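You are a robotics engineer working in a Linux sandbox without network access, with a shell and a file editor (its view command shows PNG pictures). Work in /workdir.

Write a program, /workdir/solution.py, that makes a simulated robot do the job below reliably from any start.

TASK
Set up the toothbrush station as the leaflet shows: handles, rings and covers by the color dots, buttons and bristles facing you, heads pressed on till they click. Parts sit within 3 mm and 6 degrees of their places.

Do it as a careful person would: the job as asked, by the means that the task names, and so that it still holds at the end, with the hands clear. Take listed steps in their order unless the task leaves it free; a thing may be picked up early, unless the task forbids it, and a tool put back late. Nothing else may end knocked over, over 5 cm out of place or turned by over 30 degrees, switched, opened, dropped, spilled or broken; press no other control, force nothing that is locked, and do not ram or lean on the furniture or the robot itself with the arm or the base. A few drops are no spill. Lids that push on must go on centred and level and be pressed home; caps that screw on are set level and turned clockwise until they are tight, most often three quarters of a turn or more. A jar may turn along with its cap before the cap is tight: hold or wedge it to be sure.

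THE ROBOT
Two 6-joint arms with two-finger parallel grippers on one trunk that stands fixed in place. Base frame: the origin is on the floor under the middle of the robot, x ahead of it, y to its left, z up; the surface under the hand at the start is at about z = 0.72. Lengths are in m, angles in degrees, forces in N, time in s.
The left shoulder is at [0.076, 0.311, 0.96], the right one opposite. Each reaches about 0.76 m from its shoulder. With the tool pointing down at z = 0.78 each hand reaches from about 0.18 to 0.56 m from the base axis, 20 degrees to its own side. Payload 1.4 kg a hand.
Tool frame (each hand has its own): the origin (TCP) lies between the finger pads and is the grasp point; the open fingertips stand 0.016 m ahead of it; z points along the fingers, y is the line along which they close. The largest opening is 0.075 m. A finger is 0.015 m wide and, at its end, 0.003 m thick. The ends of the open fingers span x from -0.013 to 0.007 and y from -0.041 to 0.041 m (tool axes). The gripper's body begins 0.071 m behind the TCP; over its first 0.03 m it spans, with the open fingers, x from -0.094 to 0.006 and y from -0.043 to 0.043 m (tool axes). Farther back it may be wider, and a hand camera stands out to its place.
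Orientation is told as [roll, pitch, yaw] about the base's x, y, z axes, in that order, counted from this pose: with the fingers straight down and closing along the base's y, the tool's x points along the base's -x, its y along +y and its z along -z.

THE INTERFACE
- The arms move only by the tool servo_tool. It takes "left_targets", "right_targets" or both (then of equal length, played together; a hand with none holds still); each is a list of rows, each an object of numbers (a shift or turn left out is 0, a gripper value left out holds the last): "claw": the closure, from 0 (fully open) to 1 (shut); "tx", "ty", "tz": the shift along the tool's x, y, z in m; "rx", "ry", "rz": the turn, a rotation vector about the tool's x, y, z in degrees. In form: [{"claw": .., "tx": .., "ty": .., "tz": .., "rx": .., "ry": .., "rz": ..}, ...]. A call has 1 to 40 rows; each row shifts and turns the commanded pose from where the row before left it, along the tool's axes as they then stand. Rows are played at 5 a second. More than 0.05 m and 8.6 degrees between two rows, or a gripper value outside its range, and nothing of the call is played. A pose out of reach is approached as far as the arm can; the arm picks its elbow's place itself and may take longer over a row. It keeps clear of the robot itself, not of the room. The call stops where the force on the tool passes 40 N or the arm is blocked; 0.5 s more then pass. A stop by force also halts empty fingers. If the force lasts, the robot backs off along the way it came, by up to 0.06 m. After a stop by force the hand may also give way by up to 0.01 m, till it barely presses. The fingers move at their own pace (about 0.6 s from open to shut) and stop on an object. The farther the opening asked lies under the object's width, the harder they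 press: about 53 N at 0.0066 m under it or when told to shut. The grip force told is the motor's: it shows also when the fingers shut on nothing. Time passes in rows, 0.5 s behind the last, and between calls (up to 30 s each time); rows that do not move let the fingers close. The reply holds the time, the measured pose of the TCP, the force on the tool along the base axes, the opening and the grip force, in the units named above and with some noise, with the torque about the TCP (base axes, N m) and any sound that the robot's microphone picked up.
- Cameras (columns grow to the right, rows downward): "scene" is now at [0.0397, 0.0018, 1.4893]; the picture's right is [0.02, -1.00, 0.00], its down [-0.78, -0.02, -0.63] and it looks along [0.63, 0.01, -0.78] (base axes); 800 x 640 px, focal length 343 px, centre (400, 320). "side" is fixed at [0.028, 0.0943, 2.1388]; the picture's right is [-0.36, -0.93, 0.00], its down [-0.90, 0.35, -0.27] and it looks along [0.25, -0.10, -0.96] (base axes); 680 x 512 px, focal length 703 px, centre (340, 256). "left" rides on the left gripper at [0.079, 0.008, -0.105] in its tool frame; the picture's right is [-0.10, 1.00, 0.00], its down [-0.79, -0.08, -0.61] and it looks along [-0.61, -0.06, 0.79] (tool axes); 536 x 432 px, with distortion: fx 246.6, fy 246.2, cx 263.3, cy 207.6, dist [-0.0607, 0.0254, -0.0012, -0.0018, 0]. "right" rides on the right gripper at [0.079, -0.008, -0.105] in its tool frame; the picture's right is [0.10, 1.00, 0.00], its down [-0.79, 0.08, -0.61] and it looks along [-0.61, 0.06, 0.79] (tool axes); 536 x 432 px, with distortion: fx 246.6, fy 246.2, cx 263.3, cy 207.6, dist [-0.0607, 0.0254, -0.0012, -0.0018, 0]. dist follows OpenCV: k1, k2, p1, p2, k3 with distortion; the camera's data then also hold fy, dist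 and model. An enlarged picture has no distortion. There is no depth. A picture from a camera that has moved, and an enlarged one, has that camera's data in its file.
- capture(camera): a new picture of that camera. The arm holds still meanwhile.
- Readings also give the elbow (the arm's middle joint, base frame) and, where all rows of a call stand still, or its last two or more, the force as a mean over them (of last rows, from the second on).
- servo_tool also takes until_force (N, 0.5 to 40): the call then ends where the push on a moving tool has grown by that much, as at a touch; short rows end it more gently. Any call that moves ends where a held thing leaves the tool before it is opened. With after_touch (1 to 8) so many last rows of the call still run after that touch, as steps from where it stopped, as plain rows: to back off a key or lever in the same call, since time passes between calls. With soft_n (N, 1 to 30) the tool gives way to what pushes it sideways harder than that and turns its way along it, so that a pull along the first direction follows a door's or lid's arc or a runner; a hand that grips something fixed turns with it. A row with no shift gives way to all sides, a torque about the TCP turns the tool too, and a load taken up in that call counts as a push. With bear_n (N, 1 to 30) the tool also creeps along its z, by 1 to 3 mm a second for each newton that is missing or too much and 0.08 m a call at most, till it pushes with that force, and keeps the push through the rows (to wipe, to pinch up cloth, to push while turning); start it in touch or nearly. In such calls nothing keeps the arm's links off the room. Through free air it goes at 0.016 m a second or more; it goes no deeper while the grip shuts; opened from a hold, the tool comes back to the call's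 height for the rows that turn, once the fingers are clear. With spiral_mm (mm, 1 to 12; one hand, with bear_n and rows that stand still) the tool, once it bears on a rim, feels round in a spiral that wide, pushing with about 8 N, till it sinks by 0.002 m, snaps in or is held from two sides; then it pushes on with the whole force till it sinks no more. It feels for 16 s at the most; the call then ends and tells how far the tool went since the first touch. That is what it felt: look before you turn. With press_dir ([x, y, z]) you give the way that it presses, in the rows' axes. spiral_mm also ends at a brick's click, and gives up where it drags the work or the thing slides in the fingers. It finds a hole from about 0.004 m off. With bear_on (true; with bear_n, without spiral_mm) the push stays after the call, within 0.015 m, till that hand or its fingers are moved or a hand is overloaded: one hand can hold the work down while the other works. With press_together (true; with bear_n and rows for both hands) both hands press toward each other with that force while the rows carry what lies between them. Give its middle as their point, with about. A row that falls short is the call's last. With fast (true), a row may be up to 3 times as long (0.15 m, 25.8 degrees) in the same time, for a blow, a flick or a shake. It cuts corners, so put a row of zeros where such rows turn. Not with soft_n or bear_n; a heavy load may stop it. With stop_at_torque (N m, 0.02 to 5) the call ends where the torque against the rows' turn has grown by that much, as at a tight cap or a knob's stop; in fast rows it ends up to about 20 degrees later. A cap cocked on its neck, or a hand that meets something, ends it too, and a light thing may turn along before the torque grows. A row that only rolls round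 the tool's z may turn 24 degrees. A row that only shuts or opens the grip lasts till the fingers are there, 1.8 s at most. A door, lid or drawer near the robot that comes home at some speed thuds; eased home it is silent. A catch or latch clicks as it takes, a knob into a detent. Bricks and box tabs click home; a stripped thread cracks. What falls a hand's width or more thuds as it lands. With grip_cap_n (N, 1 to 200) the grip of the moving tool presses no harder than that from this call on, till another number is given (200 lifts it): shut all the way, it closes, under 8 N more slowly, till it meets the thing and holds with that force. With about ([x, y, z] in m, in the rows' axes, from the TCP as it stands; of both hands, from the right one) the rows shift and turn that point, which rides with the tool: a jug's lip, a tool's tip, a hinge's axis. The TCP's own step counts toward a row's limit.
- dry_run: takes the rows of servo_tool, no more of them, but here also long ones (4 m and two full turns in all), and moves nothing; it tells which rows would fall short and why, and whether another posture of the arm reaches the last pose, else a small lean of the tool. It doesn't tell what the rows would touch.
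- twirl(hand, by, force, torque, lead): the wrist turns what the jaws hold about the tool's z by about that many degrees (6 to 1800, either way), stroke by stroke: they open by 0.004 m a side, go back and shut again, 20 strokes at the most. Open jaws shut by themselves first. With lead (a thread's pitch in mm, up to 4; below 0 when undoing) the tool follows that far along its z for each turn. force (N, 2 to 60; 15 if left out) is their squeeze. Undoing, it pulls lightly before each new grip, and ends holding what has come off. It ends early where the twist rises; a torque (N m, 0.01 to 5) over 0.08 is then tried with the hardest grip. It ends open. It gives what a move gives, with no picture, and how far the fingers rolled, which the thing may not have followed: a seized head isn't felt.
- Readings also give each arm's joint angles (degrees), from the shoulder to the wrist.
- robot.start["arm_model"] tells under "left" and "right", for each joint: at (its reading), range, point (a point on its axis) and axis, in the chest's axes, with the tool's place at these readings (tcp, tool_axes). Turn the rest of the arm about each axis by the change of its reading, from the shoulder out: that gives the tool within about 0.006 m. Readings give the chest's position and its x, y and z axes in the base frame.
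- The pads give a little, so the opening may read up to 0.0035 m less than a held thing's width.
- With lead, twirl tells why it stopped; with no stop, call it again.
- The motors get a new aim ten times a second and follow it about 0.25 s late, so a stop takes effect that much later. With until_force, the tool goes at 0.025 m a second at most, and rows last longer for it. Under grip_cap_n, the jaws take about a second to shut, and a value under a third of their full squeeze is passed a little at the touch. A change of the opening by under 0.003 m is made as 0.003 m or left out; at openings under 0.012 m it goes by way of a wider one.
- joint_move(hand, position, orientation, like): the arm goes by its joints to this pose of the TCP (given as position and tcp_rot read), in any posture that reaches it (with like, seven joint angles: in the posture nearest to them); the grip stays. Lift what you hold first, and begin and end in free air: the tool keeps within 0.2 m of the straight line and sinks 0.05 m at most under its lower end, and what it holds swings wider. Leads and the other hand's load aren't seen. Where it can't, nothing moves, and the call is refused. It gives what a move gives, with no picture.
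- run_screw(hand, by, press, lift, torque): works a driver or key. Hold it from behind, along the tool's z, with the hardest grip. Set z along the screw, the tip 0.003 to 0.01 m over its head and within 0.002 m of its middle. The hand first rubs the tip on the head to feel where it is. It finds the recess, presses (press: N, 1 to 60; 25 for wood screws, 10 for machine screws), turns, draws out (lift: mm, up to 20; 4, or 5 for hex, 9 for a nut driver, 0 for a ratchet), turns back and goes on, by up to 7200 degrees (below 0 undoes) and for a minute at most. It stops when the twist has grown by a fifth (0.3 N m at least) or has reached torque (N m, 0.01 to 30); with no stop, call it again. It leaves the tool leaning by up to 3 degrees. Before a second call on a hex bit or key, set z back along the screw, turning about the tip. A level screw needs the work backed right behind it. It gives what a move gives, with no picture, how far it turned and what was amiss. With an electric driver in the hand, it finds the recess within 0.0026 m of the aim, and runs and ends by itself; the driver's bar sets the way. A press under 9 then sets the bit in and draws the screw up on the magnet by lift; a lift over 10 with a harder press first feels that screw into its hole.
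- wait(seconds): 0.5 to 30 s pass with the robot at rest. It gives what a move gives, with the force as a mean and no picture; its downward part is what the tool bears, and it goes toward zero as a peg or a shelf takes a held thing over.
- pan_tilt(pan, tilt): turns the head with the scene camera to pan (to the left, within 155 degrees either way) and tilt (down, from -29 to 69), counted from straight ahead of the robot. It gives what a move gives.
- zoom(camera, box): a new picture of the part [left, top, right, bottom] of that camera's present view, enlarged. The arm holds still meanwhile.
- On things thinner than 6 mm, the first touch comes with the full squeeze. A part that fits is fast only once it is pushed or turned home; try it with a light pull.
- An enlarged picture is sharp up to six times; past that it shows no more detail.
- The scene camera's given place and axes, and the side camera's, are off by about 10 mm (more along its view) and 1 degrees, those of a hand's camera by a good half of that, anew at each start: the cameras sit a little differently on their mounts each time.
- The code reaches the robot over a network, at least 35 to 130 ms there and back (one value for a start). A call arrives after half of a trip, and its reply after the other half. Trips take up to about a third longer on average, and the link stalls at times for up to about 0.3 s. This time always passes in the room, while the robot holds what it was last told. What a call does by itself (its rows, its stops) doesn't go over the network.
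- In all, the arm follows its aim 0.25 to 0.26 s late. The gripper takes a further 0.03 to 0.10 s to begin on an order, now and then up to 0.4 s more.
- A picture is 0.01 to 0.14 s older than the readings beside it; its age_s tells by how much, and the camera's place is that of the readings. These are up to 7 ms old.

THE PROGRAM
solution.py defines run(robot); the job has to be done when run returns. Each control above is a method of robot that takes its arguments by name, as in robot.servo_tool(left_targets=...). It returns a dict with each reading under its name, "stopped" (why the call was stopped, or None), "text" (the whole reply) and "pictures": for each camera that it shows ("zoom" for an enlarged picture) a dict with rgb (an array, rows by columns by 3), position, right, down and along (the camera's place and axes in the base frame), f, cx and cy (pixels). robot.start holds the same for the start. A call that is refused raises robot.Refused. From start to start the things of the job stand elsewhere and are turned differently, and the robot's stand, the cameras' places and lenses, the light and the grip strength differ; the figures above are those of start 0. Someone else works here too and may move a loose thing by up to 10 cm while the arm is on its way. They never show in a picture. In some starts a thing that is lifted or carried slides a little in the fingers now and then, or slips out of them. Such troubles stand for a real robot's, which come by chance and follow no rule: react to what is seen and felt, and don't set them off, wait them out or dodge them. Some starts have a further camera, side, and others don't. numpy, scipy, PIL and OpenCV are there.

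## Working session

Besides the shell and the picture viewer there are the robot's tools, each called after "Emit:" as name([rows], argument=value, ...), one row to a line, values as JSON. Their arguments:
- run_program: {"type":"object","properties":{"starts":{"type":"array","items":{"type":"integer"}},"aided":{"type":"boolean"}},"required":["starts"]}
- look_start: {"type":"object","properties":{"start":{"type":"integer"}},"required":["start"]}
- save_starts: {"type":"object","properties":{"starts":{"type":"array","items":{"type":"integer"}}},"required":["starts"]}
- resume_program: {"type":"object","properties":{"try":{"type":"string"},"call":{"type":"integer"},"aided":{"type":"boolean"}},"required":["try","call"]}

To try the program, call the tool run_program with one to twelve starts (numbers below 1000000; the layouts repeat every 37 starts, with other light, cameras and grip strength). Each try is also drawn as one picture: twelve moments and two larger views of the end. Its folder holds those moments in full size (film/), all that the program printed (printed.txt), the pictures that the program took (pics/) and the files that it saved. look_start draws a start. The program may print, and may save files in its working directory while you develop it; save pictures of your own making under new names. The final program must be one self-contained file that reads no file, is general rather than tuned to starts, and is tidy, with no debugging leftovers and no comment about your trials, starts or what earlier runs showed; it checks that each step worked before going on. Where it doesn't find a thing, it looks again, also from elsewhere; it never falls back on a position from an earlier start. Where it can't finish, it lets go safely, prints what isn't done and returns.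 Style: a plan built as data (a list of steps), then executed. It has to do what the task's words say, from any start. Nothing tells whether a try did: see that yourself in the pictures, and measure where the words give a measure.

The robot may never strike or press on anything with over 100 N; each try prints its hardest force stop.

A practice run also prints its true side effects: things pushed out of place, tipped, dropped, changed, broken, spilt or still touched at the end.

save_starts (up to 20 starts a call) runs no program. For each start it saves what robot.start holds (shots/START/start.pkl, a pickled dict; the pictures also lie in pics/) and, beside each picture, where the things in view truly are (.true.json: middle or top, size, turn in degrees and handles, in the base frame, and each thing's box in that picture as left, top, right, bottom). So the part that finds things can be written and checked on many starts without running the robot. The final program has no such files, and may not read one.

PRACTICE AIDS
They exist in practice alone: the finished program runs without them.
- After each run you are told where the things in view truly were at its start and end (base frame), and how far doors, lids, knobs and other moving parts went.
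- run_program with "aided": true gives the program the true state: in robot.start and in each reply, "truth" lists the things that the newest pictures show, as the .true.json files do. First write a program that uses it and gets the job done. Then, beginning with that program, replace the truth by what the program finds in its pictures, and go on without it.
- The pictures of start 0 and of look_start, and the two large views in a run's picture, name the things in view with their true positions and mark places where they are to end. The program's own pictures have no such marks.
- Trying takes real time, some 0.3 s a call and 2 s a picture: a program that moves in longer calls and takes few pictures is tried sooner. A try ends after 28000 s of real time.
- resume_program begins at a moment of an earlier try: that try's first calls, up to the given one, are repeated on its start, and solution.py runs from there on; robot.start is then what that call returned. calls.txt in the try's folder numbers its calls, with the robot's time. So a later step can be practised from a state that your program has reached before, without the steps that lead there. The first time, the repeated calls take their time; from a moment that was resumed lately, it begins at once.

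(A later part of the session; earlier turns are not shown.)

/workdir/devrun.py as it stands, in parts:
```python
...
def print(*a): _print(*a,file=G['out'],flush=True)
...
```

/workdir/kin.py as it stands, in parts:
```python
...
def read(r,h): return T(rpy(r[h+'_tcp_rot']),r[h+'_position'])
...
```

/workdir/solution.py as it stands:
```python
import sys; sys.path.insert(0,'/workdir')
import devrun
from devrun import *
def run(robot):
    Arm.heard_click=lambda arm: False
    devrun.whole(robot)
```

Emit:
run_program(starts=[83,7,20,25], aided=true)

```text
start 83: the program ran to its end; ended at 1246 s after 996 calls; force stops 0; side effects: none; picture: runs/036_start83/film.png
truly, at the start (base frame, m): blue toothbrush handle middle [0.4, -0.244, 0.745], turned -90.0 degrees; blue name ring middle [0.579, 0.21, 0.743], turned -90.0 degrees; blue bristle cover middle [0.58, -0.335, 0.747], turned -147.0 degrees; green toothbrush handle middle [0.401, 0.371, 0.745], turned -90.0 degrees; green name ring middle [0.579, -0.202, 0.743], turned -90.0 degrees; green bristle cover middle [0.517, 0.325, 0.747], turned -90.0 degrees; pink toothbrush handle middle [0.401, 0.306, 0.745], turned -90.0 degrees; pink name ring middle [0.579, -0.15, 0.743], turned -90.0 degrees; pink bristle cover middle [0.541, 0.379, 0.747], turned -90.0 degrees; yellow toothbrush handle middle [0.4, -0.31, 0.745], turned -90.0 degrees; yellow name ring middle [0.579, 0.262, 0.743], turned -90.0 degrees; yellow bristle cover middle [0.561, -0.252, 0.747], turned 162.0 degrees; small toothpaste tube middle [0.325, 0.22, 0.781], turned 130.0 degrees; purple floss case middle [0.529, 0.121, 0.757], turned 0.0 degrees; red sand timer middle [0.584, -0.07, 0.767], turned 149.0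 degrees; teal rinse cup middle [0.52, 0.052, 0.756], turned 70.0 degrees
truly, at the end (base frame, m): blue toothbrush handle middle [0.437, 0.123, 0.813], turned -91.0 degrees; blue name ring middle [0.437, 0.123, 0.865], turned -106.0 degrees; blue bristle cover middle [0.436, 0.123, 0.922], turned -72.0 degrees; green toothbrush handle middle [0.436, 0.061, 0.813], turned -90.0 degrees; green name ring middle [0.436, 0.061, 0.865], turned -77.0 degrees; green bristle cover middle [0.437, 0.061, 0.922], turned -151.0 degrees; pink toothbrush handle middle [0.436, -0.001, 0.813], turned -91.0 degrees; pink name ring middle [0.436, -0.001, 0.865], turned -91.0 degrees; pink bristle cover middle [0.437, -0.001, 0.922], turned -135.0 degrees; yellow toothbrush handle middle [0.437, -0.063, 0.813], turned -90.0 degrees; yellow name ring middle [0.437, -0.063, 0.865], turned -132.0 degrees; yellow bristle cover middle [0.438, -0.062, 0.922], turned -153.0 degrees; small toothpaste tube middle [0.371, 0.126, 0.789], turned 90.0 degrees; purple floss case middle [0.37, 0.061, 0.765], turned 90.0 degrees; red sand timer middle [0.371, -0.004, 0.775], turned 119.0 degrees; teal rinse cup middle [0.37, -0.063, 0.764], turned 145.0 degrees
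The station is set up.

start 7: the program ran to its end; ended at 1312 s after 1092 calls; force stops 0; side effects: none; picture: runs/036_start7/film.png
truly, at the start (base frame, m): blue toothbrush handle middle [0.35, -0.344, 0.745], turned -90.0 degrees; blue name ring middle [0.529, 0.11, 0.743], turned -90.0 degrees; blue bristle cover middle [0.573, -0.45, 0.732], turned 85.0 degrees; green toothbrush handle middle [0.351, 0.271, 0.745], turned -90.0 degrees; green name ring middle [0.529, -0.302, 0.743], turned -90.0 degrees; green bristle cover middle [0.467, 0.225, 0.747], turned -90.0 degrees; pink toothbrush handle middle [0.351, 0.206, 0.745], turned -90.0 degrees; pink name ring middle [0.529, -0.25, 0.743], turned -90.0 degrees; pink bristle cover middle [0.518, 0.35, 0.735], turned -148.0 degrees; yellow toothbrush handle middle [0.35, -0.411, 0.745], turned -90.0 degrees; yellow name ring middle [0.529, 0.162, 0.743], turned -90.0 degrees; yellow bristle cover middle [0.467, -0.365, 0.747], turned -90.0 degrees; small toothpaste tube middle [0.335, 0.154, 0.781], turned -105.0 degrees; purple floss case middle [0.457, -0.045, 0.757], turned -123.0 degrees; red sand timer middle [0.287, -0.235, 0.767], turned 40.0 degrees; teal rinse cup middle [0.5, -0.142, 0.756], turned -96.0 degrees
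truly, at the end (base frame, m): blue toothbrush handle middle [0.386, 0.023, 0.813], turned -88.0 degrees; blue name ring middle [0.386, 0.023, 0.865], turned -111.0 degrees; blue bristle cover middle [0.387, 0.023, 0.922], turned 153.0 degrees; green toothbrush handle middle [0.387, -0.039, 0.813], turned -89.0 degrees; green name ring middle [0.387, -0.039, 0.865], turned -22.0 degrees; green bristle cover middle [0.387, -0.04, 0.922], turned -132.0 degrees; pink toothbrush handle middle [0.386, -0.101, 0.813], turned -90.0 degrees; pink name ring middle [0.386, -0.101, 0.865], turned -83.0 degrees; pink bristle cover middle [0.387, -0.101, 0.922], turned 76.0 degrees; yellow toothbrush handle middle [0.386, -0.164, 0.813], turned -91.0 degrees; yellow name ring middle [0.386, -0.164, 0.865], turned -38.0 degrees; yellow bristle cover middle [0.387, -0.163, 0.922], turned -46.0 degrees; small toothpaste tube middle [0.321, 0.025, 0.789], turned -90.0 degrees; purple floss case middle [0.32, -0.041, 0.765], turned -90.0 degrees; red sand timer middle [0.321, -0.105, 0.775], turned 55.0 degrees; teal rinse cup middle [0.321, -0.163, 0.764], turned -70.0 degrees
The station is set up.

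start 20: the program ran to its end; ended at 1263 s after 959 calls; force stops 0; side effects: none; picture: runs/036_start20/film.png
truly, at the start (base frame, m): blue toothbrush handle middle [0.35, -0.144, 0.745], turned -90.0 degrees; blue name ring middle [0.529, 0.31, 0.743], turned -90.0 degrees; blue bristle cover middle [0.545, -0.189, 0.747], turned -90.0 degrees; green toothbrush handle middle [0.351, 0.471, 0.745], turned -90.0 degrees; green name ring middle [0.529, -0.102, 0.743], turned -90.0 degrees; green bristle cover middle [0.467, 0.425, 0.747], turned -90.0 degrees; pink toothbrush handle middle [0.351, 0.406, 0.745], turned -90.0 degrees; pink name ring middle [0.529, -0.05, 0.743], turned -90.0 degrees; pink bristle cover middle [0.537, 0.57, 0.732], turned 4.0 degrees; yellow toothbrush handle middle [0.35, -0.211, 0.745], turned -90.0 degrees; yellow name ring middle [0.529, 0.362, 0.743], turned -90.0 degrees; yellow bristle cover middle [0.479, -0.166, 0.747], turned -172.0 degrees; small toothpaste tube middle [0.276, 0.353, 0.781], turned -105.0 degrees; purple floss case middle [0.465, 0.157, 0.757], turned -106.0 degrees; red sand timer middle [0.455, 0.235, 0.767], turned 87.0 degrees; teal rinse cup middle [0.474, 0.076, 0.756], turned -93.0 degrees
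truly, at the end (base frame, m): blue toothbrush handle middle [0.387, 0.223, 0.813], turned -89.0 degrees; blue name ring middle [0.387, 0.223, 0.865], turned -127.0 degrees; blue bristle cover middle [0.387, 0.223, 0.922], turned -28.0 degrees; green toothbrush handle middle [0.387, 0.161, 0.813], turned -90.0 degrees; green name ring middle [0.387, 0.161, 0.865], turned -46.0 degrees; green bristle cover middle [0.387, 0.161, 0.922], turned -106.0 degrees; pink toothbrush handle middle [0.387, 0.099, 0.813], turned -91.0 degrees; pink name ring middle [0.387, 0.1, 0.865], turned -46.0 degrees; pink bristle cover middle [0.388, 0.099, 0.922], turned -13.0 degrees; yellow toothbrush handle middle [0.387, 0.037, 0.813], turned -89.0 degrees; yellow name ring middle [0.387, 0.037, 0.865], turned -151.0 degrees; yellow bristle cover middle [0.387, 0.037, 0.922], turned -127.0 degrees; small toothpaste tube middle [0.32, 0.225, 0.789], turned 90.0 degrees; purple floss case middle [0.321, 0.16, 0.765], turned 91.0 degrees; red sand timer middle [0.321, 0.096, 0.775], turned 103.0 degrees; teal rinse cup middle [0.321, 0.037, 0.764], turned -122.0 degrees
The station is set up.

start 25: the program ran to its end; ended at 1235 s after 1032 calls; force stops 0; side effects: none; picture: runs/036_start25/film.png
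truly, at the start (base frame, m): blue toothbrush handle middle [0.4, -0.294, 0.745], turned -90.0 degrees; blue name ring middle [0.579, 0.16, 0.743], turned -90.0 degrees; blue bristle cover middle [0.541, -0.385, 0.747], turned -22.0 degrees; green toothbrush handle middle [0.401, 0.321, 0.745], turned -90.0 degrees; green name ring middle [0.579, -0.252, 0.743], turned -90.0 degrees; green bristle cover middle [0.517, 0.3, 0.747], turned -91.0 degrees; pink toothbrush handle middle [0.401, 0.256, 0.745], turned -90.0 degrees; pink name ring middle [0.579, -0.2, 0.743], turned -90.0 degrees; pink bristle cover middle [0.6, 0.348, 0.747], turned 19.0 degrees; yellow toothbrush handle middle [0.4, -0.361, 0.745], turned -90.0 degrees; yellow name ring middle [0.579, 0.212, 0.743], turned -90.0 degrees; yellow bristle cover middle [0.517, -0.315, 0.747], turned -90.0 degrees; small toothpaste tube middle [0.423, 0.172, 0.781], turned 89.0 degrees; purple floss case middle [0.564, 0.063, 0.757], turned 120.0 degrees; red sand timer middle [0.43, -0.194, 0.767], turned -163.0 degrees; teal rinse cup middle [0.572, -0.046, 0.756], turned -56.0 degrees
truly, at the end (base frame, m): blue toothbrush handle middle [0.437, 0.073, 0.813], turned -91.0 degrees; blue name ring middle [0.437, 0.073, 0.865], turned -113.0 degrees; blue bristle cover middle [0.437, 0.074, 0.922], turned 6.0 degrees; green toothbrush handle middle [0.437, 0.011, 0.813], turned -90.0 degrees; green name ring middle [0.437, 0.011, 0.865], turned -50.0 degrees; green bristle cover middle [0.437, 0.011, 0.922], turned -165.0 degrees; pink toothbrush handle middle [0.437, -0.05, 0.813], turned -89.0 degrees; pink name ring middle [0.437, -0.05, 0.865], turned -78.0 degrees; pink bristle cover middle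 [0.437, -0.05, 0.922], turned -26.0 degrees; yellow toothbrush handle middle [0.437, -0.113, 0.813], turned -90.0 degrees; yellow name ring middle [0.437, -0.113, 0.865], turned -113.0 degrees; yellow bristle cover middle [0.437, -0.113, 0.922], turned -47.0 degrees; small toothpaste tube middle [0.371, 0.075, 0.789], turned 88.0 degrees; purple floss case middle [0.371, 0.01, 0.765], turned 90.0 degrees; red sand timer middle [0.371, -0.054, 0.775], turned -163.0 degrees; teal rinse cup middle [0.371, -0.113, 0.764], turned -120.0 degrees
The station is set up.
```

```bash
cd /workdir && python sm.py 036 | grep -v "put " | cut -c1-200; grep -h "press 34" runs/036*/log.txt | cut -c1-80 | head -20; grep -c "snap" runs/036*/log.txt; grep -h "placed .* head" runs/036*/log.txt | cut -c1-90
```

```text
== 036_start20
 HEADS pink ? (handle -1.0; believed 1 -1); green ? (handle 0.0; believed 1 1); blue ? (handle 1.0; believed 1 2); yellow ? (handle 1.0; believed 1 1)
 FINAL ca:181 ha:1 ha:0 ha:-1 ha:1
 cpu 97 mem 173
== 036_start25
 HEADS blue ? (handle -1.0; believed 3 -1); green ? (handle 0.0; believed -1 -0); pink ? (handle 1.0; believed -2 1); yellow ? (handle 0.0; believed -1
 FINAL ca:180 ha:-1 ha:0 ha:1 ha:0
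 cpu 88 mem 175
== 036_start7
 HEADS pink ? (handle 0.0; believed -0 -1); green ? (handle 2.0; believed 1 1); blue ? (handle 2.0; believed 2 2); yellow ? (handle -1.0; believed -3 -
741 SURVEY blue cover at [ 218. -381. -29.] tilt 94
 FINAL ca:0 ha:2 ha:1 ha:0 ha:-1
 cpu 98 mem 184
== 036_start83
 HEADS yellow ? (handle 0.0; believed -2 -1); green ? (handle 0.0; believed 0 1); blue ? (handle -1.0; believed 2 -0); pink ? (handle -1.0; believed -1
988 review floss 100.0 [ 1.0 0.9 0.1 3.8 0.1 -179.9]
 FINAL ca:180 ha:-1 ha:0 ha:-1 ha:0
 cpu 81 mem 174
 407   548s press 34 [2.3, -0.4, 30.9] [21.3 94.4 96.5] 
 455   608s press 34 [0.8, 2.9, 33.8] [22.7 -101.4  91.0] 
 502   664s press 34 [2.2, -1.1, 31.7] [22.1 32.9 97.0] 
 547   718s press 34 [5.9, -2.7, 30.8] [15.5 -27.2 90.8] 
 451   544s press 34 [3.2, -0.9, 32.9] [18.0 96.1 92.4] 
 504   604s press 34 [0.9, 0.2, 33.3] [23.8 -95.2 95.3] 
 550   660s press 34 [2.4, -1.4, 34.9] [20.6 36.3 92.1] 
 597   715s press 34 [-0.6, 0.2, 32.7] [23.4 -35.0 93.7] 
 513   643s press 34 [1.1, 1.3, 31.3] [21.8 -97.4 97.1] 
 567   705s press 34 [4.5, -2.0, 33.2] [21.3 95.4 94.5] 
 616   766s press 34 [1.0, 0.4, 32.7] [22.7 -33.5 96.7] 
 674   830s press 34 [-0.8, 1.1, 31.4] [22.3 37.8 91.6] 
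 445   584s press 34 [2.7, -1.1, 32.1] [20.9 99.8 93.9] 
 495   646s press 34 [1.9, 0.9, 32.5] [19.1 -99.0 91.5] 
 546   711s press 34 [2.2, -2.1, 35.4] [20.5 34.6 95.2] 
 596   774s press 34 [1.6, 1.9, 34.8] [22.0 -35.6 93.9] 
runs/036_start20/log.txt:8
runs/036_start25/log.txt:8
runs/036_start7/log.txt:8
runs/036_start83/log.txt:8
 414   556s placed blue head [-0.1 0.0 -0.7 -0.1 0.1 -0.8]
 462   615s placed yellow head [-0.1 -0.1 -0.6 0.1 0.2 -0.1]
 509   672s placed green head [-0.0 0.1 -0.8 -0.1 0.2 0.4]
 554   727s placed pink head [-0.3 0.0 -0.6 0.4 0.7 6.0]
 458   552s placed blue head [-0.3 0.1 -0.6 0.1 -0.1 5.3]
 511   612s placed yellow head [-0.5 0.0 -0.3 0.0 -0.0 -0.5]
 557   667s placed green head [0.0 0.1 -0.8 0.0 0.2 -1.4]
 604   723s placed pink head [-0.2 -0.1 -0.4 -0.0 0.2 -5.5]
 520   651s placed yellow head [-0.0 0.0 -0.6 -0.1 0.1 -2.0]
 574   713s placed blue head [0.2 0.1 -0.3 -0.0 0.3 -0.5]
 623   774s placed pink head [-0.0 -0.0 -0.5 -0.4 0.3 -0.1]
 681   838s placed green head [-0.5 -0.1 -0.3 0.2 -0.1 -0.6]
 452   592s placed blue head [-0.1 0.0 -0.8 -0.0 -0.0 2.2]
 502   654s placed yellow head [-0.1 -0.1 -0.4 -0.3 0.2 -5.1]
 553   719s placed green head [-0.1 0.0 0.3 -0.1 0.4 0.3]
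 603   782s placed pink head [-0.2 -0.1 0.4 -0.3 0.3 -0.6]
```

```bash
cd /workdir && sed -n 1,40p final.py; grep -n "#" final.py | grep -v "^[0-9]*:# ------" | cut -c1-170; grep -n -i -E "trial|start [0-9]|earlier run|debug|TODO|open\(|pickle|truth" final.py; wc final.py; python -m pyflakes final.py 2>&1 | head
```

```text
"""Sets up the toothbrush station with two arms and their cameras.

Lengths are in mm, angles in degrees, forces in N.  Poses are 4x4 matrices in the
station's frame: origin in the middle of its top, x away from the robot, z up.
"""
from contextlib import contextmanager, suppress
from dataclasses import dataclass, replace
from functools import partial
from itertools import groupby, product

import cv2
import numpy as np
from scipy.optimize import linear_sum_assignment
from scipy.sparse.csgraph import dijkstra
from scipy.spatial import ConvexHull

cv2.setNumThreads(1)


class Trouble(Exception):
    """An action did not work out; its step may be tried again."""


# ---------------------------------------------------------------- rigid motions

X, Y, Z = np.eye(3)


def pose(rotation=np.eye(3), position=(0, 0, 0)):
    rotation, position = np.asarray(rotation), np.asarray(position)
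    result = np.zeros(np.broadcast_shapes(rotation.shape[:-2], position.shape[:-1]) + (4, 4))
    result[..., :3, :3] = rotation
    result[..., :3, 3] = position
    result[..., 3, 3] = 1
    return result


def shift(x=0.0, y=0.0, z=0.0):
    return pose(position=np.stack(np.broadcast_arrays(x, y, z), -1))

422:# Cross-sections of a finger: z, front x, back x, inner y and outer y, counted from the pad.
472:    period: float                       # turn about its axis that changes nothing; 0 if round
473:    holds: tuple                        # heights at which the pads take it, best first
475:    seat: float = -HOLE_DEPTH           # height of its origin over the station's top or a handle's foot
476:    gate: float = HOLE_DEPTH            # how far over its seat it has to be lined up
477:    play: float = 0.6                   # how well it has to be lined up there
478:    lean: float = 4.5                   # how far it may seem to lean in its place
479:    flats: float = 15.0                 # angle between the directions that the fingers may close along
480:    bites: tuple = (10, 7, 5)           # how far the fingertips may reach past the hold
481:    across: float = -3.0                # where the hold lies across the pads, along the tool's x
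482:    pitch: float = 25.0                 # best lean of the fingers from its axis
484:    give: float = 0.0                   # share by which that squeeze flattens it
485:    stand: Solid = None                 # the rails or the peg that it is laid out on
486:    peg: float = 0.0                    # how high that holds it over the mat
533:        self.missed = []                # the hand's poses in the failed tries to take it
534:        self.reluctance = {1: 0, -1: 0}     # an added cost of setting it aside on the left and on the right
572:# Hue, its half width, and the ranges of saturation and brightness under neutral light.
948:LEVERS = np.radians([430, 450, 380, 260, 200, 110])     # mm at the hand for a degree of each joint
949:STIFFNESS = np.radians([80, 80, 80, 10, 10, 10]) * 1000     # N mm per degree
951:HIDDEN_GIVE = 0.1       # what a joint yields beyond its reading, as a share of its command's lead
953:# Friction holds a joint still while its command lies within a band, in degrees.  The band widens
954:# and sags with the lever of the hand's weight about the joint.
960:# A one-row pulse of its command moves a joint by a share of what lies somewhat beyond that band.
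965:# What the readings leave out: the base's shift and turn, lasting and passing joint offsets.
1324:# For each way to rest: the doubt of height, tilt and heading, and how much less likely it is.
1724:DETOUR = 14.0           # the cost of putting something down and taking it again
1740:    manner: str = "home"        # else "upright" or "lying"
1778:    hold: np.ndarray        # the tool's pose in the part's frame
1781:    tools: np.ndarray       # poses that the hand goes through, taking the part and putting it
1979:# Poses of the left hand as x, y, z, heading and pitch; the right hand's are mirrored.
1985:LIKE_ENDS = ("cover", "floss")      # their two ends look alike from afar
1986:# A head is lowered to where its snap begins; a cover keeps off the side of the bristles, where it would tip.
1988:AIM_OFFSETS = (0, 0, 1.5, -1.5, 3, -3, 4.5, -4.5)       # along the line of sight, in units of a part's play
2010:    # Moving.
2055:    # Finding.
2107:    # Taking.
2206:    # Putting.
2357:            handle.settle_in()      # It stands up again if it was pushed aside.
2362:                part.attach(None)       # The handle may have turned under it, which shows only from the front.
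2367:    # Whole moves.
  2591  15013 126603 final.py
python3.13: No module named pyflakes
```

```bash
cd /workdir && python - <<'EOF'
import ast
src=open('final.py').read(); t=ast.parse(src)
for fn in ast.walk(t):
    if isinstance(fn,ast.FunctionDef):
        st={n.id for n in ast.walk(fn) if isinstance(n,ast.Name) and isinstance(n.ctx,ast.Store)}
        ld={n.id for n in ast.walk(fn) if isinstance(n,ast.Name) and isinstance(n.ctx,ast.Load)}
        args={a.arg for a in fn.args.args}-{'self','_'}
        u=(st|args)-ld-{'_'}
        if u: print(fn.name,fn.lineno,u)
names={n.id for n in ast.walk(t) if isinstance(n,ast.Name) and isinstance(n.ctx,ast.Load)}
for n in t.body:
    if isinstance(n,(ast.Import,ast.ImportFrom)):
        for a in n.names:
            if (a.asname or a.name) not in names: print('unused import',a.name)
EOF
rm -rf runs/02[0-8]_* ; du -sh runs
```

```text
11G	runs
```

```bash
cd /workdir && cp final.py solution.py && cp final.py tmp/final_v3.py && md5sum solution.py
```

```text
74f92a28c77f22f55a326be8ba293d22  solution.py
```

Emit:
run_program(starts=[32,33,34,35,36])

```text
start 32: the program ran to its end; ended at 1263 s after 1013 calls; force stops 0; side effects: none; picture: runs/037_start32/film.png
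truly, at the start (base frame, m): blue toothbrush handle middle [0.35, -0.344, 0.745], turned -90.0 degrees; blue name ring middle [0.529, 0.11, 0.743], turned -90.0 degrees; blue bristle cover middle [0.522, -0.415, 0.747], turned -90.0 degrees; green toothbrush handle middle [0.351, 0.271, 0.745], turned -90.0 degrees; green name ring middle [0.529, -0.302, 0.743], turned -90.0 degrees; green bristle cover middle [0.489, 0.23, 0.747], turned 5.0 degrees; pink toothbrush handle middle [0.351, 0.206, 0.745], turned -90.0 degrees; pink name ring middle [0.529, -0.25, 0.743], turned -90.0 degrees; pink bristle cover middle [0.536, 0.308, 0.747], turned -139.0 degrees; yellow toothbrush handle middle [0.35, -0.411, 0.745], turned -90.0 degrees; yellow name ring middle [0.529, 0.162, 0.743], turned -90.0 degrees; yellow bristle cover middle [0.504, -0.366, 0.747], turned -31.0 degrees; small toothpaste tube middle [0.394, 0.119, 0.781], turned 166.0 degrees; purple floss case middle [0.539, -0.166, 0.757], turned -172.0 degrees; red sand timer middle [0.366, -0.262, 0.767], turned -150.0 degrees; teal rinse cup middle [0.48, -0.113, 0.756], turned 8.0 degrees
truly, at the end (base frame, m): blue toothbrush handle middle [0.387, 0.023, 0.813], turned -91.0 degrees; blue name ring middle [0.387, 0.023, 0.865], turned -106.0 degrees; blue bristle cover middle [0.388, 0.023, 0.923], turned 28.0 degrees; green toothbrush handle middle [0.387, -0.04, 0.813], turned -89.0 degrees; green name ring middle [0.387, -0.04, 0.865], turned -58.0 degrees; green bristle cover middle [0.387, -0.04, 0.923], turned -55.0 degrees; pink toothbrush handle middle [0.387, -0.101, 0.813], turned -90.0 degrees; pink name ring middle [0.387, -0.101, 0.865], turned -77.0 degrees; pink bristle cover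 middle [0.387, -0.103, 0.923], turned 146.0 degrees; yellow toothbrush handle middle [0.387, -0.163, 0.813], turned -90.0 degrees; yellow name ring middle [0.387, -0.164, 0.865], turned -91.0 degrees; yellow bristle cover middle [0.387, -0.162, 0.923], turned 29.0 degrees; small toothpaste tube middle [0.321, 0.025, 0.789], turned 91.0 degrees; purple floss case middle [0.321, -0.041, 0.765], turned -90.0 degrees; red sand timer middle [0.321, -0.105, 0.775], turned -150.0 degrees; teal rinse cup middle [0.321, -0.163, 0.764], turned 55.0 degrees
The station is set up.

start 33: the program ran to its end; ended at 1151 s after 954 calls; force stops 0; side effects: none; picture: runs/037_start33/film.png
truly, at the start (base frame, m): blue toothbrush handle middle [0.4, -0.294, 0.745], turned -90.0 degrees; blue name ring middle [0.579, 0.16, 0.743], turned -90.0 degrees; blue bristle cover middle [0.598, -0.337, 0.747], turned 135.0 degrees; green toothbrush handle middle [0.4, 0.321, 0.745], turned -90.0 degrees; green name ring middle [0.579, -0.252, 0.743], turned -90.0 degrees; green bristle cover middle [0.504, 0.282, 0.747], turned 171.0 degrees; pink toothbrush handle middle [0.401, 0.256, 0.745], turned -90.0 degrees; pink name ring middle [0.579, -0.2, 0.743], turned -90.0 degrees; pink bristle cover middle [0.596, 0.324, 0.747], turned -150.0 degrees; yellow toothbrush handle middle [0.4, -0.36, 0.745], turned -90.0 degrees; yellow name ring middle [0.579, 0.212, 0.743], turned -90.0 degrees; yellow bristle cover middle [0.517, -0.315, 0.747], turned -90.0 degrees; small toothpaste tube middle [0.404, 0.156, 0.781], turned 169.0 degrees; purple floss case middle [0.597, 0.046, 0.757], turned -7.0 degrees; red sand timer middle [0.502, -0.114, 0.767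], turned -70.0 degrees; teal rinse cup middle [0.336, -0.237, 0.756], turned 168.0 degrees
truly, at the end (base frame, m): blue toothbrush handle middle [0.436, 0.073, 0.813], turned -90.0 degrees; blue name ring middle [0.436, 0.072, 0.865], turned -95.0 degrees; blue bristle cover middle [0.437, 0.074, 0.923], turned -165.0 degrees; green toothbrush handle middle [0.437, 0.011, 0.813], turned -90.0 degrees; green name ring middle [0.437, 0.011, 0.865], turned -60.0 degrees; green bristle cover middle [0.437, 0.01, 0.922], turned 96.0 degrees; pink toothbrush handle middle [0.437, -0.052, 0.813], turned -90.0 degrees; pink name ring middle [0.437, -0.052, 0.865], turned -62.0 degrees; pink bristle cover middle [0.437, -0.051, 0.922], turned 166.0 degrees; yellow toothbrush handle middle [0.437, -0.113, 0.813], turned -90.0 degrees; yellow name ring middle [0.437, -0.112, 0.865], turned -117.0 degrees; yellow bristle cover middle [0.437, -0.113, 0.923], turned -46.0 degrees; small toothpaste tube middle [0.372, 0.075, 0.789], turned 90.0 degrees; purple floss case middle [0.37, 0.011, 0.765], turned 90.0 degrees; red sand timer middle [0.371, -0.054, 0.775], turned -129.0 degrees; teal rinse cup middle [0.371, -0.113, 0.764], turned -148.0 degrees
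The station is set up.

start 34: the program ran to its end; ended at 1405 s after 1050 calls; force stops 0; side effects: none; picture: runs/037_start34/film.png
truly, at the start (base frame, m): blue toothbrush handle middle [0.35, -0.244, 0.745], turned -90.0 degrees; blue name ring middle [0.529, 0.21, 0.743], turned -90.0 degrees; blue bristle cover middle [0.539, -0.304, 0.747], turned -40.0 degrees; green toothbrush handle middle [0.351, 0.371, 0.745], turned -90.0 degrees; green name ring middle [0.529, -0.202, 0.743], turned -90.0 degrees; green bristle cover middle [0.467, 0.325, 0.747], turned -90.0 degrees; pink toothbrush handle middle [0.351, 0.306, 0.745], turned -90.0 degrees; pink name ring middle [0.529, -0.15, 0.743], turned -90.0 degrees; pink bristle cover middle [0.504, 0.379, 0.747], turned 164.0 degrees; yellow toothbrush handle middle [0.35, -0.311, 0.745], turned -90.0 degrees; yellow name ring middle [0.529, 0.262, 0.743], turned -90.0 degrees; yellow bristle cover middle [0.467, -0.265, 0.747], turned -90.0 degrees; small toothpaste tube middle [0.415, 0.254, 0.781], turned -39.0 degrees; purple floss case middle [0.49, 0.092, 0.757], turned 148.0 degrees; red sand timer middle [0.487, 0.146, 0.767], turned -163.0 degrees; teal rinse cup middle [0.533, 0.013, 0.756], turned -180.0 degrees
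truly, at the end (base frame, m): blue toothbrush handle middle [0.387, 0.123, 0.813], turned -90.0 degrees; blue name ring middle [0.387, 0.122, 0.865], turned -102.0 degrees; blue bristle cover middle [0.387, 0.124, 0.923], turned 21.0 degrees; green toothbrush handle middle [0.387, 0.061, 0.813], turned -93.0 degrees; green name ring middle [0.388, 0.062, 0.865], turned -47.0 degrees; green bristle cover middle [0.387, 0.062, 0.924], turned -158.0 degrees; pink toothbrush handle middle [0.387, -0.002, 0.813], turned -91.0 degrees; pink name ring middle [0.387, -0.001, 0.865], turned -48.0 degrees; pink bristle cover middle [0.387, -0.002, 0.923], turned 81.0 degrees; yellow toothbrush handle middle [0.387, -0.063, 0.813], turned -91.0 degrees; yellow name ring middle [0.387, -0.062, 0.865], turned -134.0 degrees; yellow bristle cover middle [0.388, -0.063, 0.923], turned -32.0 degrees; small toothpaste tube middle [0.322, 0.125, 0.789], turned -89.0 degrees; purple floss case middle [0.321, 0.06, 0.765], turned 90.0 degrees; red sand timer middle [0.321, -0.004, 0.775], turned -163.0 degrees; teal rinse cup middle [0.321, -0.063, 0.764], turned 150.0 degrees
Working on the tube: the tube has moved.
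Working on the tube: there is no way to take the tube as it seems to lie.
The station is set up.

start 35: the program ran to its end; ended at 19 s after 26 calls; force stops 0; side effects: none; picture: runs/037_start35/film.png
truly, at the start (base frame, m): blue toothbrush handle middle [0.35, -0.344, 0.745], turned -90.0 degrees; blue name ring middle [0.529, 0.11, 0.743], turned -90.0 degrees; blue bristle cover middle [0.556, -0.425, 0.747], turned 114.0 degrees; green toothbrush handle middle [0.351, 0.271, 0.745], turned -90.0 degrees; green name ring middle [0.529, -0.302, 0.743], turned -90.0 degrees; green bristle cover middle [0.467, 0.225, 0.747], turned -90.0 degrees; pink toothbrush handle middle [0.351, 0.206, 0.745], turned -90.0 degrees; pink name ring middle [0.529, -0.25, 0.743], turned -90.0 degrees; pink bristle cover middle [0.519, 0.251, 0.747], turned -11.0 degrees; yellow toothbrush handle middle [0.35, -0.411, 0.745], turned -90.0 degrees; yellow name ring middle [0.529, 0.162, 0.743], turned -90.0 degrees; yellow bristle cover middle [0.467, -0.365, 0.747], turned -90.0 degrees; small toothpaste tube middle [0.327, 0.151, 0.781], turned -102.0 degrees; purple floss case middle [0.308, -0.245, 0.757], turned 8.0 degrees; red sand timer middle [0.457, -0.005, 0.767], turned 109.0 degrees; teal rinse cup middle [0.59, -0.319, 0.744], turned 73.0 degrees
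truly, at the end (base frame, m): blue toothbrush handle middle [0.35, -0.344, 0.745], turned -90.0 degrees; blue name ring middle [0.529, 0.11, 0.743], turned -90.0 degrees; blue bristle cover middle [0.556, -0.425, 0.747], turned 114.0 degrees; green toothbrush handle middle [0.351, 0.271, 0.745], turned -90.0 degrees; green name ring middle [0.529, -0.302, 0.743], turned -90.0 degrees; green bristle cover middle [0.467, 0.225, 0.747], turned -90.0 degrees; pink toothbrush handle middle [0.351, 0.206, 0.745], turned -90.0 degrees; pink name ring middle [0.529, -0.25, 0.743], turned -90.0 degrees; pink bristle cover middle [0.519, 0.251, 0.747], turned -11.0 degrees; yellow toothbrush handle middle [0.35, -0.411, 0.745], turned -90.0 degrees; yellow name ring middle [0.529, 0.162, 0.743], turned -90.0 degrees; yellow bristle cover middle [0.467, -0.365, 0.747], turned -90.0 degrees; small toothpaste tube middle [0.327, 0.151, 0.781], turned -102.0 degrees; purple floss case middle [0.308, -0.245, 0.757], turned 8.0 degrees; red sand timer middle [0.457, -0.005, 0.767], turned 109.0 degrees; teal rinse cup middle [0.59, -0.319, 0.744], turned 73.0 degrees
Nothing is done: the station doesn't show.

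start 36: the program ran to its end; ended at 1270 s after 1050 calls; force stops 0; side effects: none; picture: runs/037_start36/film.png
truly, at the start (base frame, m): blue toothbrush handle middle [0.35, -0.144, 0.745], turned -90.0 degrees; blue name ring middle [0.529, 0.31, 0.743], turned -90.0 degrees; blue bristle cover middle [0.484, -0.212, 0.747], turned 73.0 degrees; green toothbrush handle middle [0.351, 0.471, 0.745], turned -90.0 degrees; green name ring middle [0.529, -0.102, 0.743], turned -90.0 degrees; green bristle cover middle [0.467, 0.425, 0.747], turned -90.0 degrees; pink toothbrush handle middle [0.351, 0.406, 0.745], turned -90.0 degrees; pink name ring middle [0.529, -0.05, 0.743], turned -90.0 degrees; pink bristle cover middle [0.483, 0.5, 0.747], turned 67.0 degrees; yellow toothbrush handle middle [0.35, -0.211, 0.745], turned -90.0 degrees; yellow name ring middle [0.529, 0.362, 0.743], turned -90.0 degrees; yellow bristle cover middle [0.467, -0.165, 0.747], turned -90.0 degrees; small toothpaste tube middle [0.379, 0.359, 0.781], turned 170.0 degrees; purple floss case middle [0.551, 0.013, 0.757], turned -6.0 degrees; red sand timer middle [0.541, -0.138, 0.767], turned -8.0 degrees; teal rinse cup middle [0.536, 0.168, 0.756], turned 5.0 degrees
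truly, at the end (base frame, m): blue toothbrush handle middle [0.387, 0.223, 0.813], turned -91.0 degrees; blue name ring middle [0.387, 0.223, 0.865], turned -83.0 degrees; blue bristle cover middle [0.388, 0.222, 0.923], turned 89.0 degrees; green toothbrush handle middle [0.387, 0.161, 0.813], turned -90.0 degrees; green name ring middle [0.387, 0.16, 0.865], turned -43.0 degrees; green bristle cover middle [0.388, 0.161, 0.923], turned -120.0 degrees; pink toothbrush handle middle [0.387, 0.099, 0.813], turned -89.0 degrees; pink name ring middle [0.387, 0.099, 0.865], turned -32.0 degrees; pink bristle cover middle [0.387, 0.098, 0.923], turned 20.0 degrees; yellow toothbrush handle middle [0.387, 0.037, 0.813], turned -88.0 degrees; yellow name ring middle [0.387, 0.037, 0.865], turned -149.0 degrees; yellow bristle cover middle [0.387, 0.037, 0.923], turned -43.0 degrees; small toothpaste tube middle [0.321, 0.225, 0.789], turned 90.0 degrees; purple floss case middle [0.321, 0.16, 0.765], turned -91.0 degrees; red sand timer middle [0.321, 0.096, 0.775], turned 31.0 degrees; teal rinse cup middle [0.321, 0.037, 0.764], turned 19.0 degrees
Working on the pink cover: the pink cover has moved.
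The station is set up.
```

```bash
cd /workdir && ls runs/037_start35 runs/037_start35/pics; cat runs/037_start35/calls.txt | head -30; cat src/35_colour.py
```

```text
runs/037_start35:
calls.txt
film
film.png
pics
printed.txt
solution.py

runs/037_start35/pics:
000_left.json
000_left.png
000_right.json
000_right.png
000_scene.json
000_scene.png
000_side.json
000_side.png
001_left.json
001_left.png
002_right.json
002_right.png
010_scene.json
010_scene.png
011_zoom.json
011_zoom.png
012_zoom.json
012_zoom.png
015_scene.json
015_scene.png
016_zoom.json
016_zoom.png
017_zoom.json
017_zoom.png
020_scene.json
020_scene.png
021_zoom.json
021_zoom.png
022_zoom.json
022_zoom.png
025_scene.json
025_scene.png
026_zoom.json
026_zoom.png
027_zoom.json
027_zoom.png
1 0.1 s capture
2 0.2 s capture
3 1.1 s joint_move
4 3.6 s servo_tool
5 4.4 s joint_move
6 5.2 s joint_move
7 6.4 s pan_tilt
8 7.5 s wait
9 7.6 s capture
10 7.8 s zoom
11 8.4 s zoom
12 9.8 s pan_tilt
13 10.9 s wait
14 11.0 s capture
15 11.1 s zoom
16 11.7 s zoom
17 13.2 s pan_tilt
18 14.3 s wait
19 14.4 s capture
20 14.6 s zoom
21 15.3 s zoom
22 17.1 s pan_tilt
23 18.2 s wait
24 18.3 s capture
25 18.4 s zoom
26 19.1 s zoom
# ---------------------------------------------------------------- colours

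# Hue, its half width, and the ranges of saturation and brightness under neutral light.
PALETTE = {
    "blue": (212, 13, 0.37, 2, 25, 999), "green": (125, 26, 0.27, 2, 25, 999),
    "pink": (341, 16, 0.22, 0.55, 25, 999), "yellow": (50, 9, 0.52, 2, 25, 999),
    "purple": (279, 38, 0.20, 2, 25, 999), "red": (5, 10, 0.51, 2, 25, 999),
    "teal": (169, 17, 0.37, 2, 20, 999), "orange": (25, 10, 0.53, 2, 25, 999),
    "white": (0, 999, -1, 0.155, 68, 999), "ivory": (0, 999, -1, 0.155, 68, 999),
    "steel": (0, 999, -1, 0.17, 35, 999),
    "bristle": (204, 17, 0.04, 0.58, 40, 999), "sand": (43, 10, 0.33, 0.54, 40, 999),
    "dark": (0, 999, -1, 0.24, -99, 92), "hole": (0, 999, -1, 2, -99, 135),
    "dot": (0, 999, 0.2, 2, 40, 999), "mat": (172, 24, 0.11, 0.33, 25, 175),
    "wood": (36, 11, 0.18, 0.47, 60, 999), "paper": (0, 999, -1, 0.2, 100, 999),
}
COLOURS = list(PALETTE)
BRUSH_COLOURS = COLOURS[:4]
COLOUR_TABLE = np.array(list(PALETTE.values()), np.float32)
MAT_TINT = np.array([0.87, 1.08, 1.05])


def balanced(image, gains):
    """The image under channel gains, such that what was overexposed stays so."""
    return np.minimum(image * (gains / gains.min()), 255)


def membership(colours, kinds, shade=0.0, sheen=0.0):
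    """How well RGB values (rows, columns, 3) fit the palette entries of their rows or cells.

    Glare shifts the hue of colours, and light from the wooden table warms neutral ones.
    In full shade, they may be as dark as they like; with sheen, they may be paler and further off.
    """
    hue, saturation, value = np.moveaxis(cv2.cvtColor(np.maximum(colours, 1), cv2.COLOR_RGB2HSV), -1, 0)
    middle, width, pale, vivid, dim, bright = np.moveaxis(COLOUR_TABLE[kinds], -1, 0)
    glare = np.clip((value - 246) / 8, 0, 1)
    warmth = (width > 180) * np.clip(2 - abs(wrap(hue - 32)) / 20, 0, 1)
    saturation = saturation * (1 - 0.45 * warmth) * value / (value + 12 * shade)
    dim = dim - shade * (dim + 15).clip(0)
    margins = [(width + 15 * glare + 20 * sheen - abs(wrap(hue - middle))) / 7,
               (saturation - pale * (1 - 0.4 * sheen) + 0.08 * glare) / 0.08,
               (vivid + 0.1 * sheen - saturation) / 0.08, (value - dim) / 30, (bright - value) / 40]
    return np.clip(0.5 + np.min(margins, 0), 0, 1)


def unlikeness(colours, kinds):
    """How far RGB values lie from their palette entries in the plane of hue and saturation."""
    hue, saturation, value = np.moveaxis(cv2.cvtColor(np.maximum(colours, 1), cv2.COLOR_RGB2HSV), -1, 0)
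    middle, width, pale, *_ = np.moveaxis(COLOUR_TABLE[kinds], -1, 0)
    typical = (width < 180) * (pale + 0.25) * np.exp(1j * np.radians(middle))
    return abs(saturation * value / (value + 10) * np.exp(1j * np.radians(hue)) - typical)
```

Emit:
save_starts(starts=[35])

```text
shots/35: start.pkl, pics/000_scene.true.json, pics/000_right.true.json, pics/000_left.true.json, pics/000_side.true.json
```

```bash
cd /workdir && python - <<'EOF'
import cv2,numpy as np
d='runs/037_start35/pics/'
ims=[cv2.resize(cv2.imread(d+n),(640,512),interpolation=cv2.INTER_AREA) for n in ('011_zoom.png','012_zoom.png','016_zoom.png','017_zoom.png')]
cv2.imwrite('tmp/a.png',np.vstack([np.hstack(ims[:2]),np.hstack(ims[2:])]))
EOF
cat src/45_seeking.py
```

```text
# ---------------------------------------------------------------- seeking by colour

class Evidence:
    """A coarse copy of a view; it tells where a colour shows that the known bodies don't explain."""

    def __init__(self, view, bodies):
        image = cv2.resize(view.image, None, fx=0.5, fy=0.5, interpolation=cv2.INTER_AREA)
        self.view = View(image, view.focal / 2, (view.centre - 0.5) / 2, view.frame)
        self.depth, self.known = np.full(image.shape[:2], np.inf), np.full(image.shape[:2], -1)
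        self.fits, self.explained = {}, np.zeros(image.shape[:2], np.float32)
        for body in bodies:
            self.include(body)

    def render(self, body):
        """The window of the picture around a body, and the body's depth and colour in it."""
        pixels = self.view.project(body.points())
        left, top = np.clip(pixels.min(0), 0, self.view.size - 1).astype(int)
        right, bottom = np.clip(pixels.max(0) + 2, 1, self.view.size).astype(int)
        grid = np.stack(np.meshgrid(np.arange(left, right), np.arange(top, bottom)), -1)
        depth, colour = first_hits(self.view, grid.reshape(-1, 2), [body])
        return np.s_[top:bottom, left:right], depth.reshape(grid.shape[:2]), colour.reshape(grid.shape[:2])

    def include(self, body):
        window, depth, colour = self.render(body)
        nearer = depth < self.depth[window]
        self.depth[window][nearer], self.known[window][nearer] = depth[nearer], colour[nearer]
        self.explained[window][nearer] = membership(self.view.image[window], colour)[nearer]

    def surplus(self, colour):
        """From 1 where the colour shows unexplained to -1 where what is known shows instead."""
        if colour not in self.fits:
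            self.fits[colour] = membership(self.view.image, colour)
        fits = self.fits[colour]
        return fits - np.maximum(self.explained, 0.3 * (1 - fits))

    def match(self, body, reach=0):
        """The body's best shift in the picture, within reach (mm).

        Returns that shift, the area that then speaks for the body, and the area of it in view.
        """
        (rows, columns), depth, colour = self.render(body)
        shown = depth < self.depth[rows, columns] + 10
        if not shown.any():
            return np.zeros(2), 0.0, 0.0
        cell = np.median(depth[shown]) / self.view.focal
        margin = int(reach / cell)
        region = np.s_[rows.start:rows.stop + 2 * margin, columns.start:columns.stop + 2 * margin]
        scores = sum(cv2.matchTemplate(np.pad(self.surplus(index), margin)[region],
                                       (shown & (colour == index)).astype(np.float32), cv2.TM_CCORR)
                     for index in np.unique(colour[shown]))
        _, score, _, best = cv2.minMaxLoc(scores)
        return np.subtract(best, margin), score * cell ** 2, shown.sum() * cell ** 2

    def align(self, frame, bodies):
        """Move a frame that carries the camera to where the colours of other bodies show best.

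        Poses are drawn from its doubt, then ever closer about the best of them.
        """
        view, start, random = self.view, frame.local, np.random.default_rng(0)
        grid = np.linspace(-0.25, 1.25, 70)
        pixels = corners(grid, grid, (0,))[:, :2] * view.size
        depth, colours = first_hits(view, pixels, bodies)
        points = view.frame.world()[:3, 3] + view.rays(pixels[colours >= 0]) * depth[colours >= 0, None]
        kinds, index, counts = np.unique(colours[colours >= 0], return_inverse=True, return_counts=True)
        maps = np.array([cv2.GaussianBlur(self.surplus(kind), (0, 0), 2) for kind in kinds])

        def score(twist):
            frame.local = start @ from_twist(twist)
            spots = view.project(points)
            column, row = np.clip(spots, 0, view.size - 1).astype(int).T
            weights = view.contains(spots) * (self.known[row, column] < 0) / np.sqrt(counts[index])
            return weights @ maps[index, row, column] / (weights.sum() + 10)

        mean, spread = np.zeros(6), 2 * frame.covariance
        for _ in range(12):
            best = np.array(sorted(random.multivariate_normal(mean, spread, 200), key=score)[-25:])
            mean, spread = best.mean(0), 0.3 * spread + np.cov(best.T)
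        frame.local = start @ from_twist(mean)

    def seeds(self, part, count):
        """Pixels around which the part's colours show on the mat, the table or the station, seen from above."""
        ground = np.isin(self.known, [COLOURS.index(name) for name in ("mat", "wood", "white", "dot")])
        ground &= self.view.frame.world()[2, 3] - TABLE_Z > 0.35 * self.depth
        own = {COLOURS.index(piece.colour) for piece in part.pieces if piece.colour not in ("hole", "steel")}
        faint = {COLOURS.index("white"), COLOURS.index("ivory")} - {min(own)}
        shows = ground * np.max([self.surplus(colour) * (0.1 if colour in faint else 1) for colour in own], 0).clip(0)
        if not ground.any():
            return []
        cell = np.median(self.depth[ground]) / self.view.focal
        size = max(part.kind.height, 20) / cell
        seeds = []
        while len(seeds) < count:
            _, peak, _, seed = cv2.minMaxLoc(cv2.GaussianBlur(shows, (0, 0), size / 5))
            if peak * 2 * np.pi * (size * cell / 5) ** 2 < 25:
                break
            seeds.append(seed)
            cv2.circle(shows, seed, int(0.75 * size), 0, -1)
        return np.array(seeds, float)
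```

View /workdir/tmp/a.png

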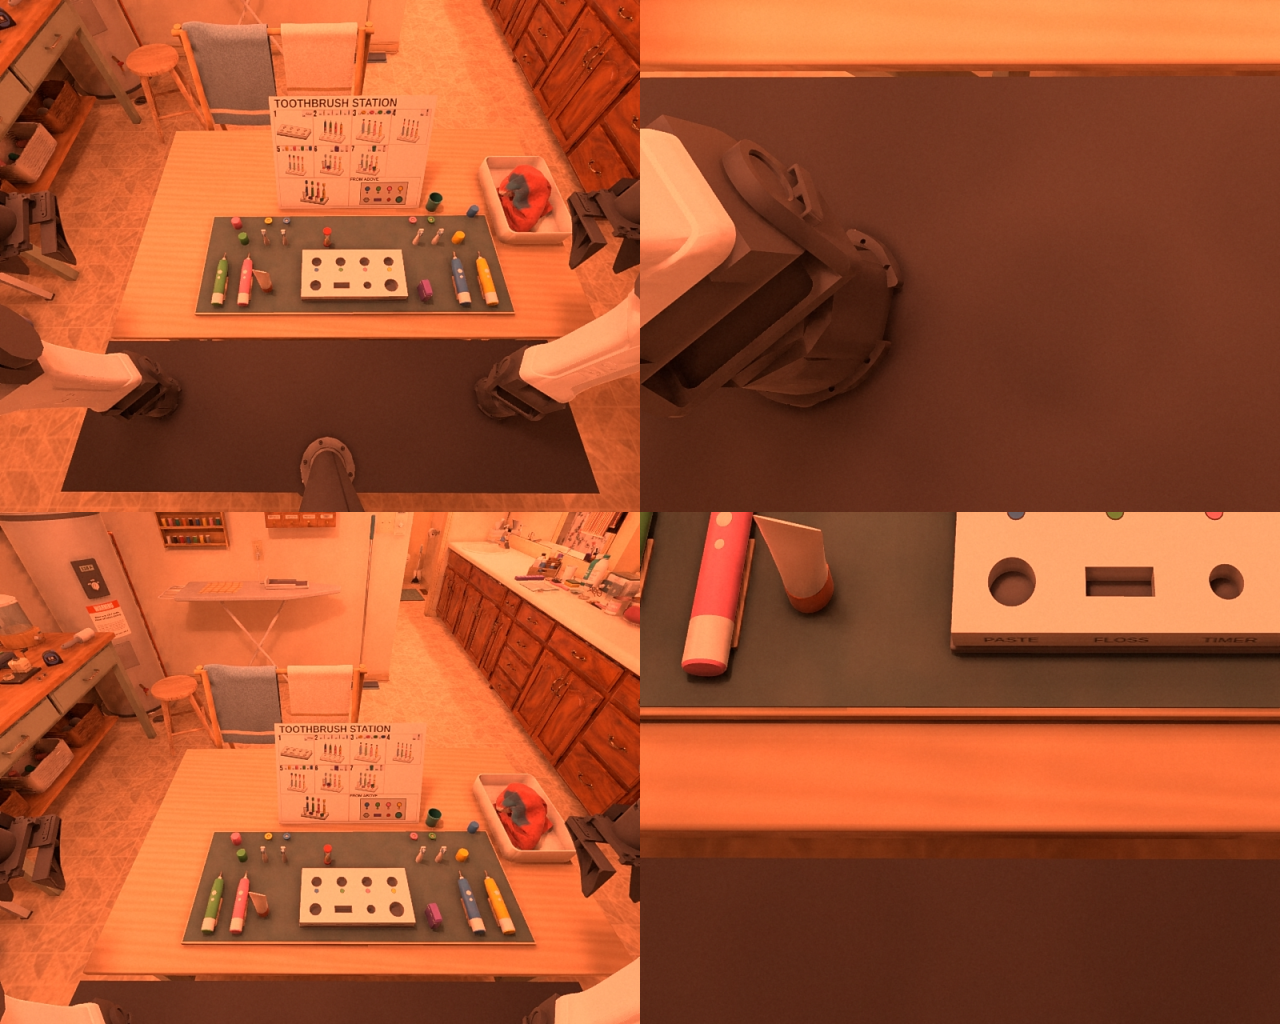

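Emit:
save_starts(starts=[200,201,202,203,204,205,206,207,208,209,210,211,212,213,214,215,216,217,218,219])

```text
shots/200: start.pkl, pics/000_scene.true.json, pics/000_right.true.json, pics/000_left.true.json, pics/000_side.true.json
shots/201: start.pkl, pics/000_scene.true.json, pics/000_right.true.json, pics/000_left.true.json, pics/000_side.true.json
shots/202: start.pkl, pics/000_scene.true.json, pics/000_right.true.json, pics/000_left.true.json, pics/000_side.true.json
shots/203: start.pkl, pics/000_scene.true.json, pics/000_right.true.json, pics/000_left.true.json, pics/000_side.true.json
shots/204: start.pkl, pics/000_scene.true.json, pics/000_right.true.json, pics/000_left.true.json, pics/000_side.true.json
shots/205: start.pkl, pics/000_scene.true.json, pics/000_right.true.json, pics/000_left.true.json, pics/000_side.true.json
shots/206: start.pkl, pics/000_scene.true.json, pics/000_right.true.json, pics/000_left.true.json, pics/000_side.true.json
shots/207: start.pkl, pics/000_scene.true.json, pics/000_right.true.json, pics/000_left.true.json, pics/000_side.true.json
shots/208: start.pkl, pics/000_scene.true.json, pics/000_right.true.json, pics/000_left.true.json, pics/000_side.true.json
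shots/209: start.pkl, pics/000_scene.true.json, pics/000_right.true.json, pics/000_left.true.json, pics/000_side.true.json
shots/210: start.pkl, pics/000_scene.true.json, pics/000_right.true.json, pics/000_left.true.json, pics/000_side.true.json
shots/211: start.pkl, pics/000_scene.true.json, pics/000_right.true.json, pics/000_left.true.json, pics/000_side.true.json
shots/212: start.pkl, pics/000_scene.true.json, pics/000_right.true.json, pics/000_left.true.json, pics/000_side.true.json
shots/213: start.pkl, pics/000_scene.true.json, pics/000_right.true.json, pics/000_left.true.json, pics/000_side.true.json
shots/214: start.pkl, pics/000_scene.true.json, pics/000_right.true.json, pics/000_left.true.json, pics/000_side.true.json
shots/215: start.pkl, pics/000_scene.true.json, pics/000_right.true.json, pics/000_left.true.json, pics/000_side.true.json
shots/216: start.pkl, pics/000_scene.true.json, pics/000_right.true.json, pics/000_left.true.json, pics/000_side.true.json
shots/217: start.pkl, pics/000_scene.true.json, pics/000_right.true.json, pics/000_left.true.json, pics/000_side.true.json
shots/218: start.pkl, pics/000_scene.true.json, pics/000_right.true.json, pics/000_left.true.json, pics/000_side.true.json
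shots/219: start.pkl, pics/000_scene.true.json, pics/000_right.true.json, pics/000_left.true.json, pics/000_side.true.json
```

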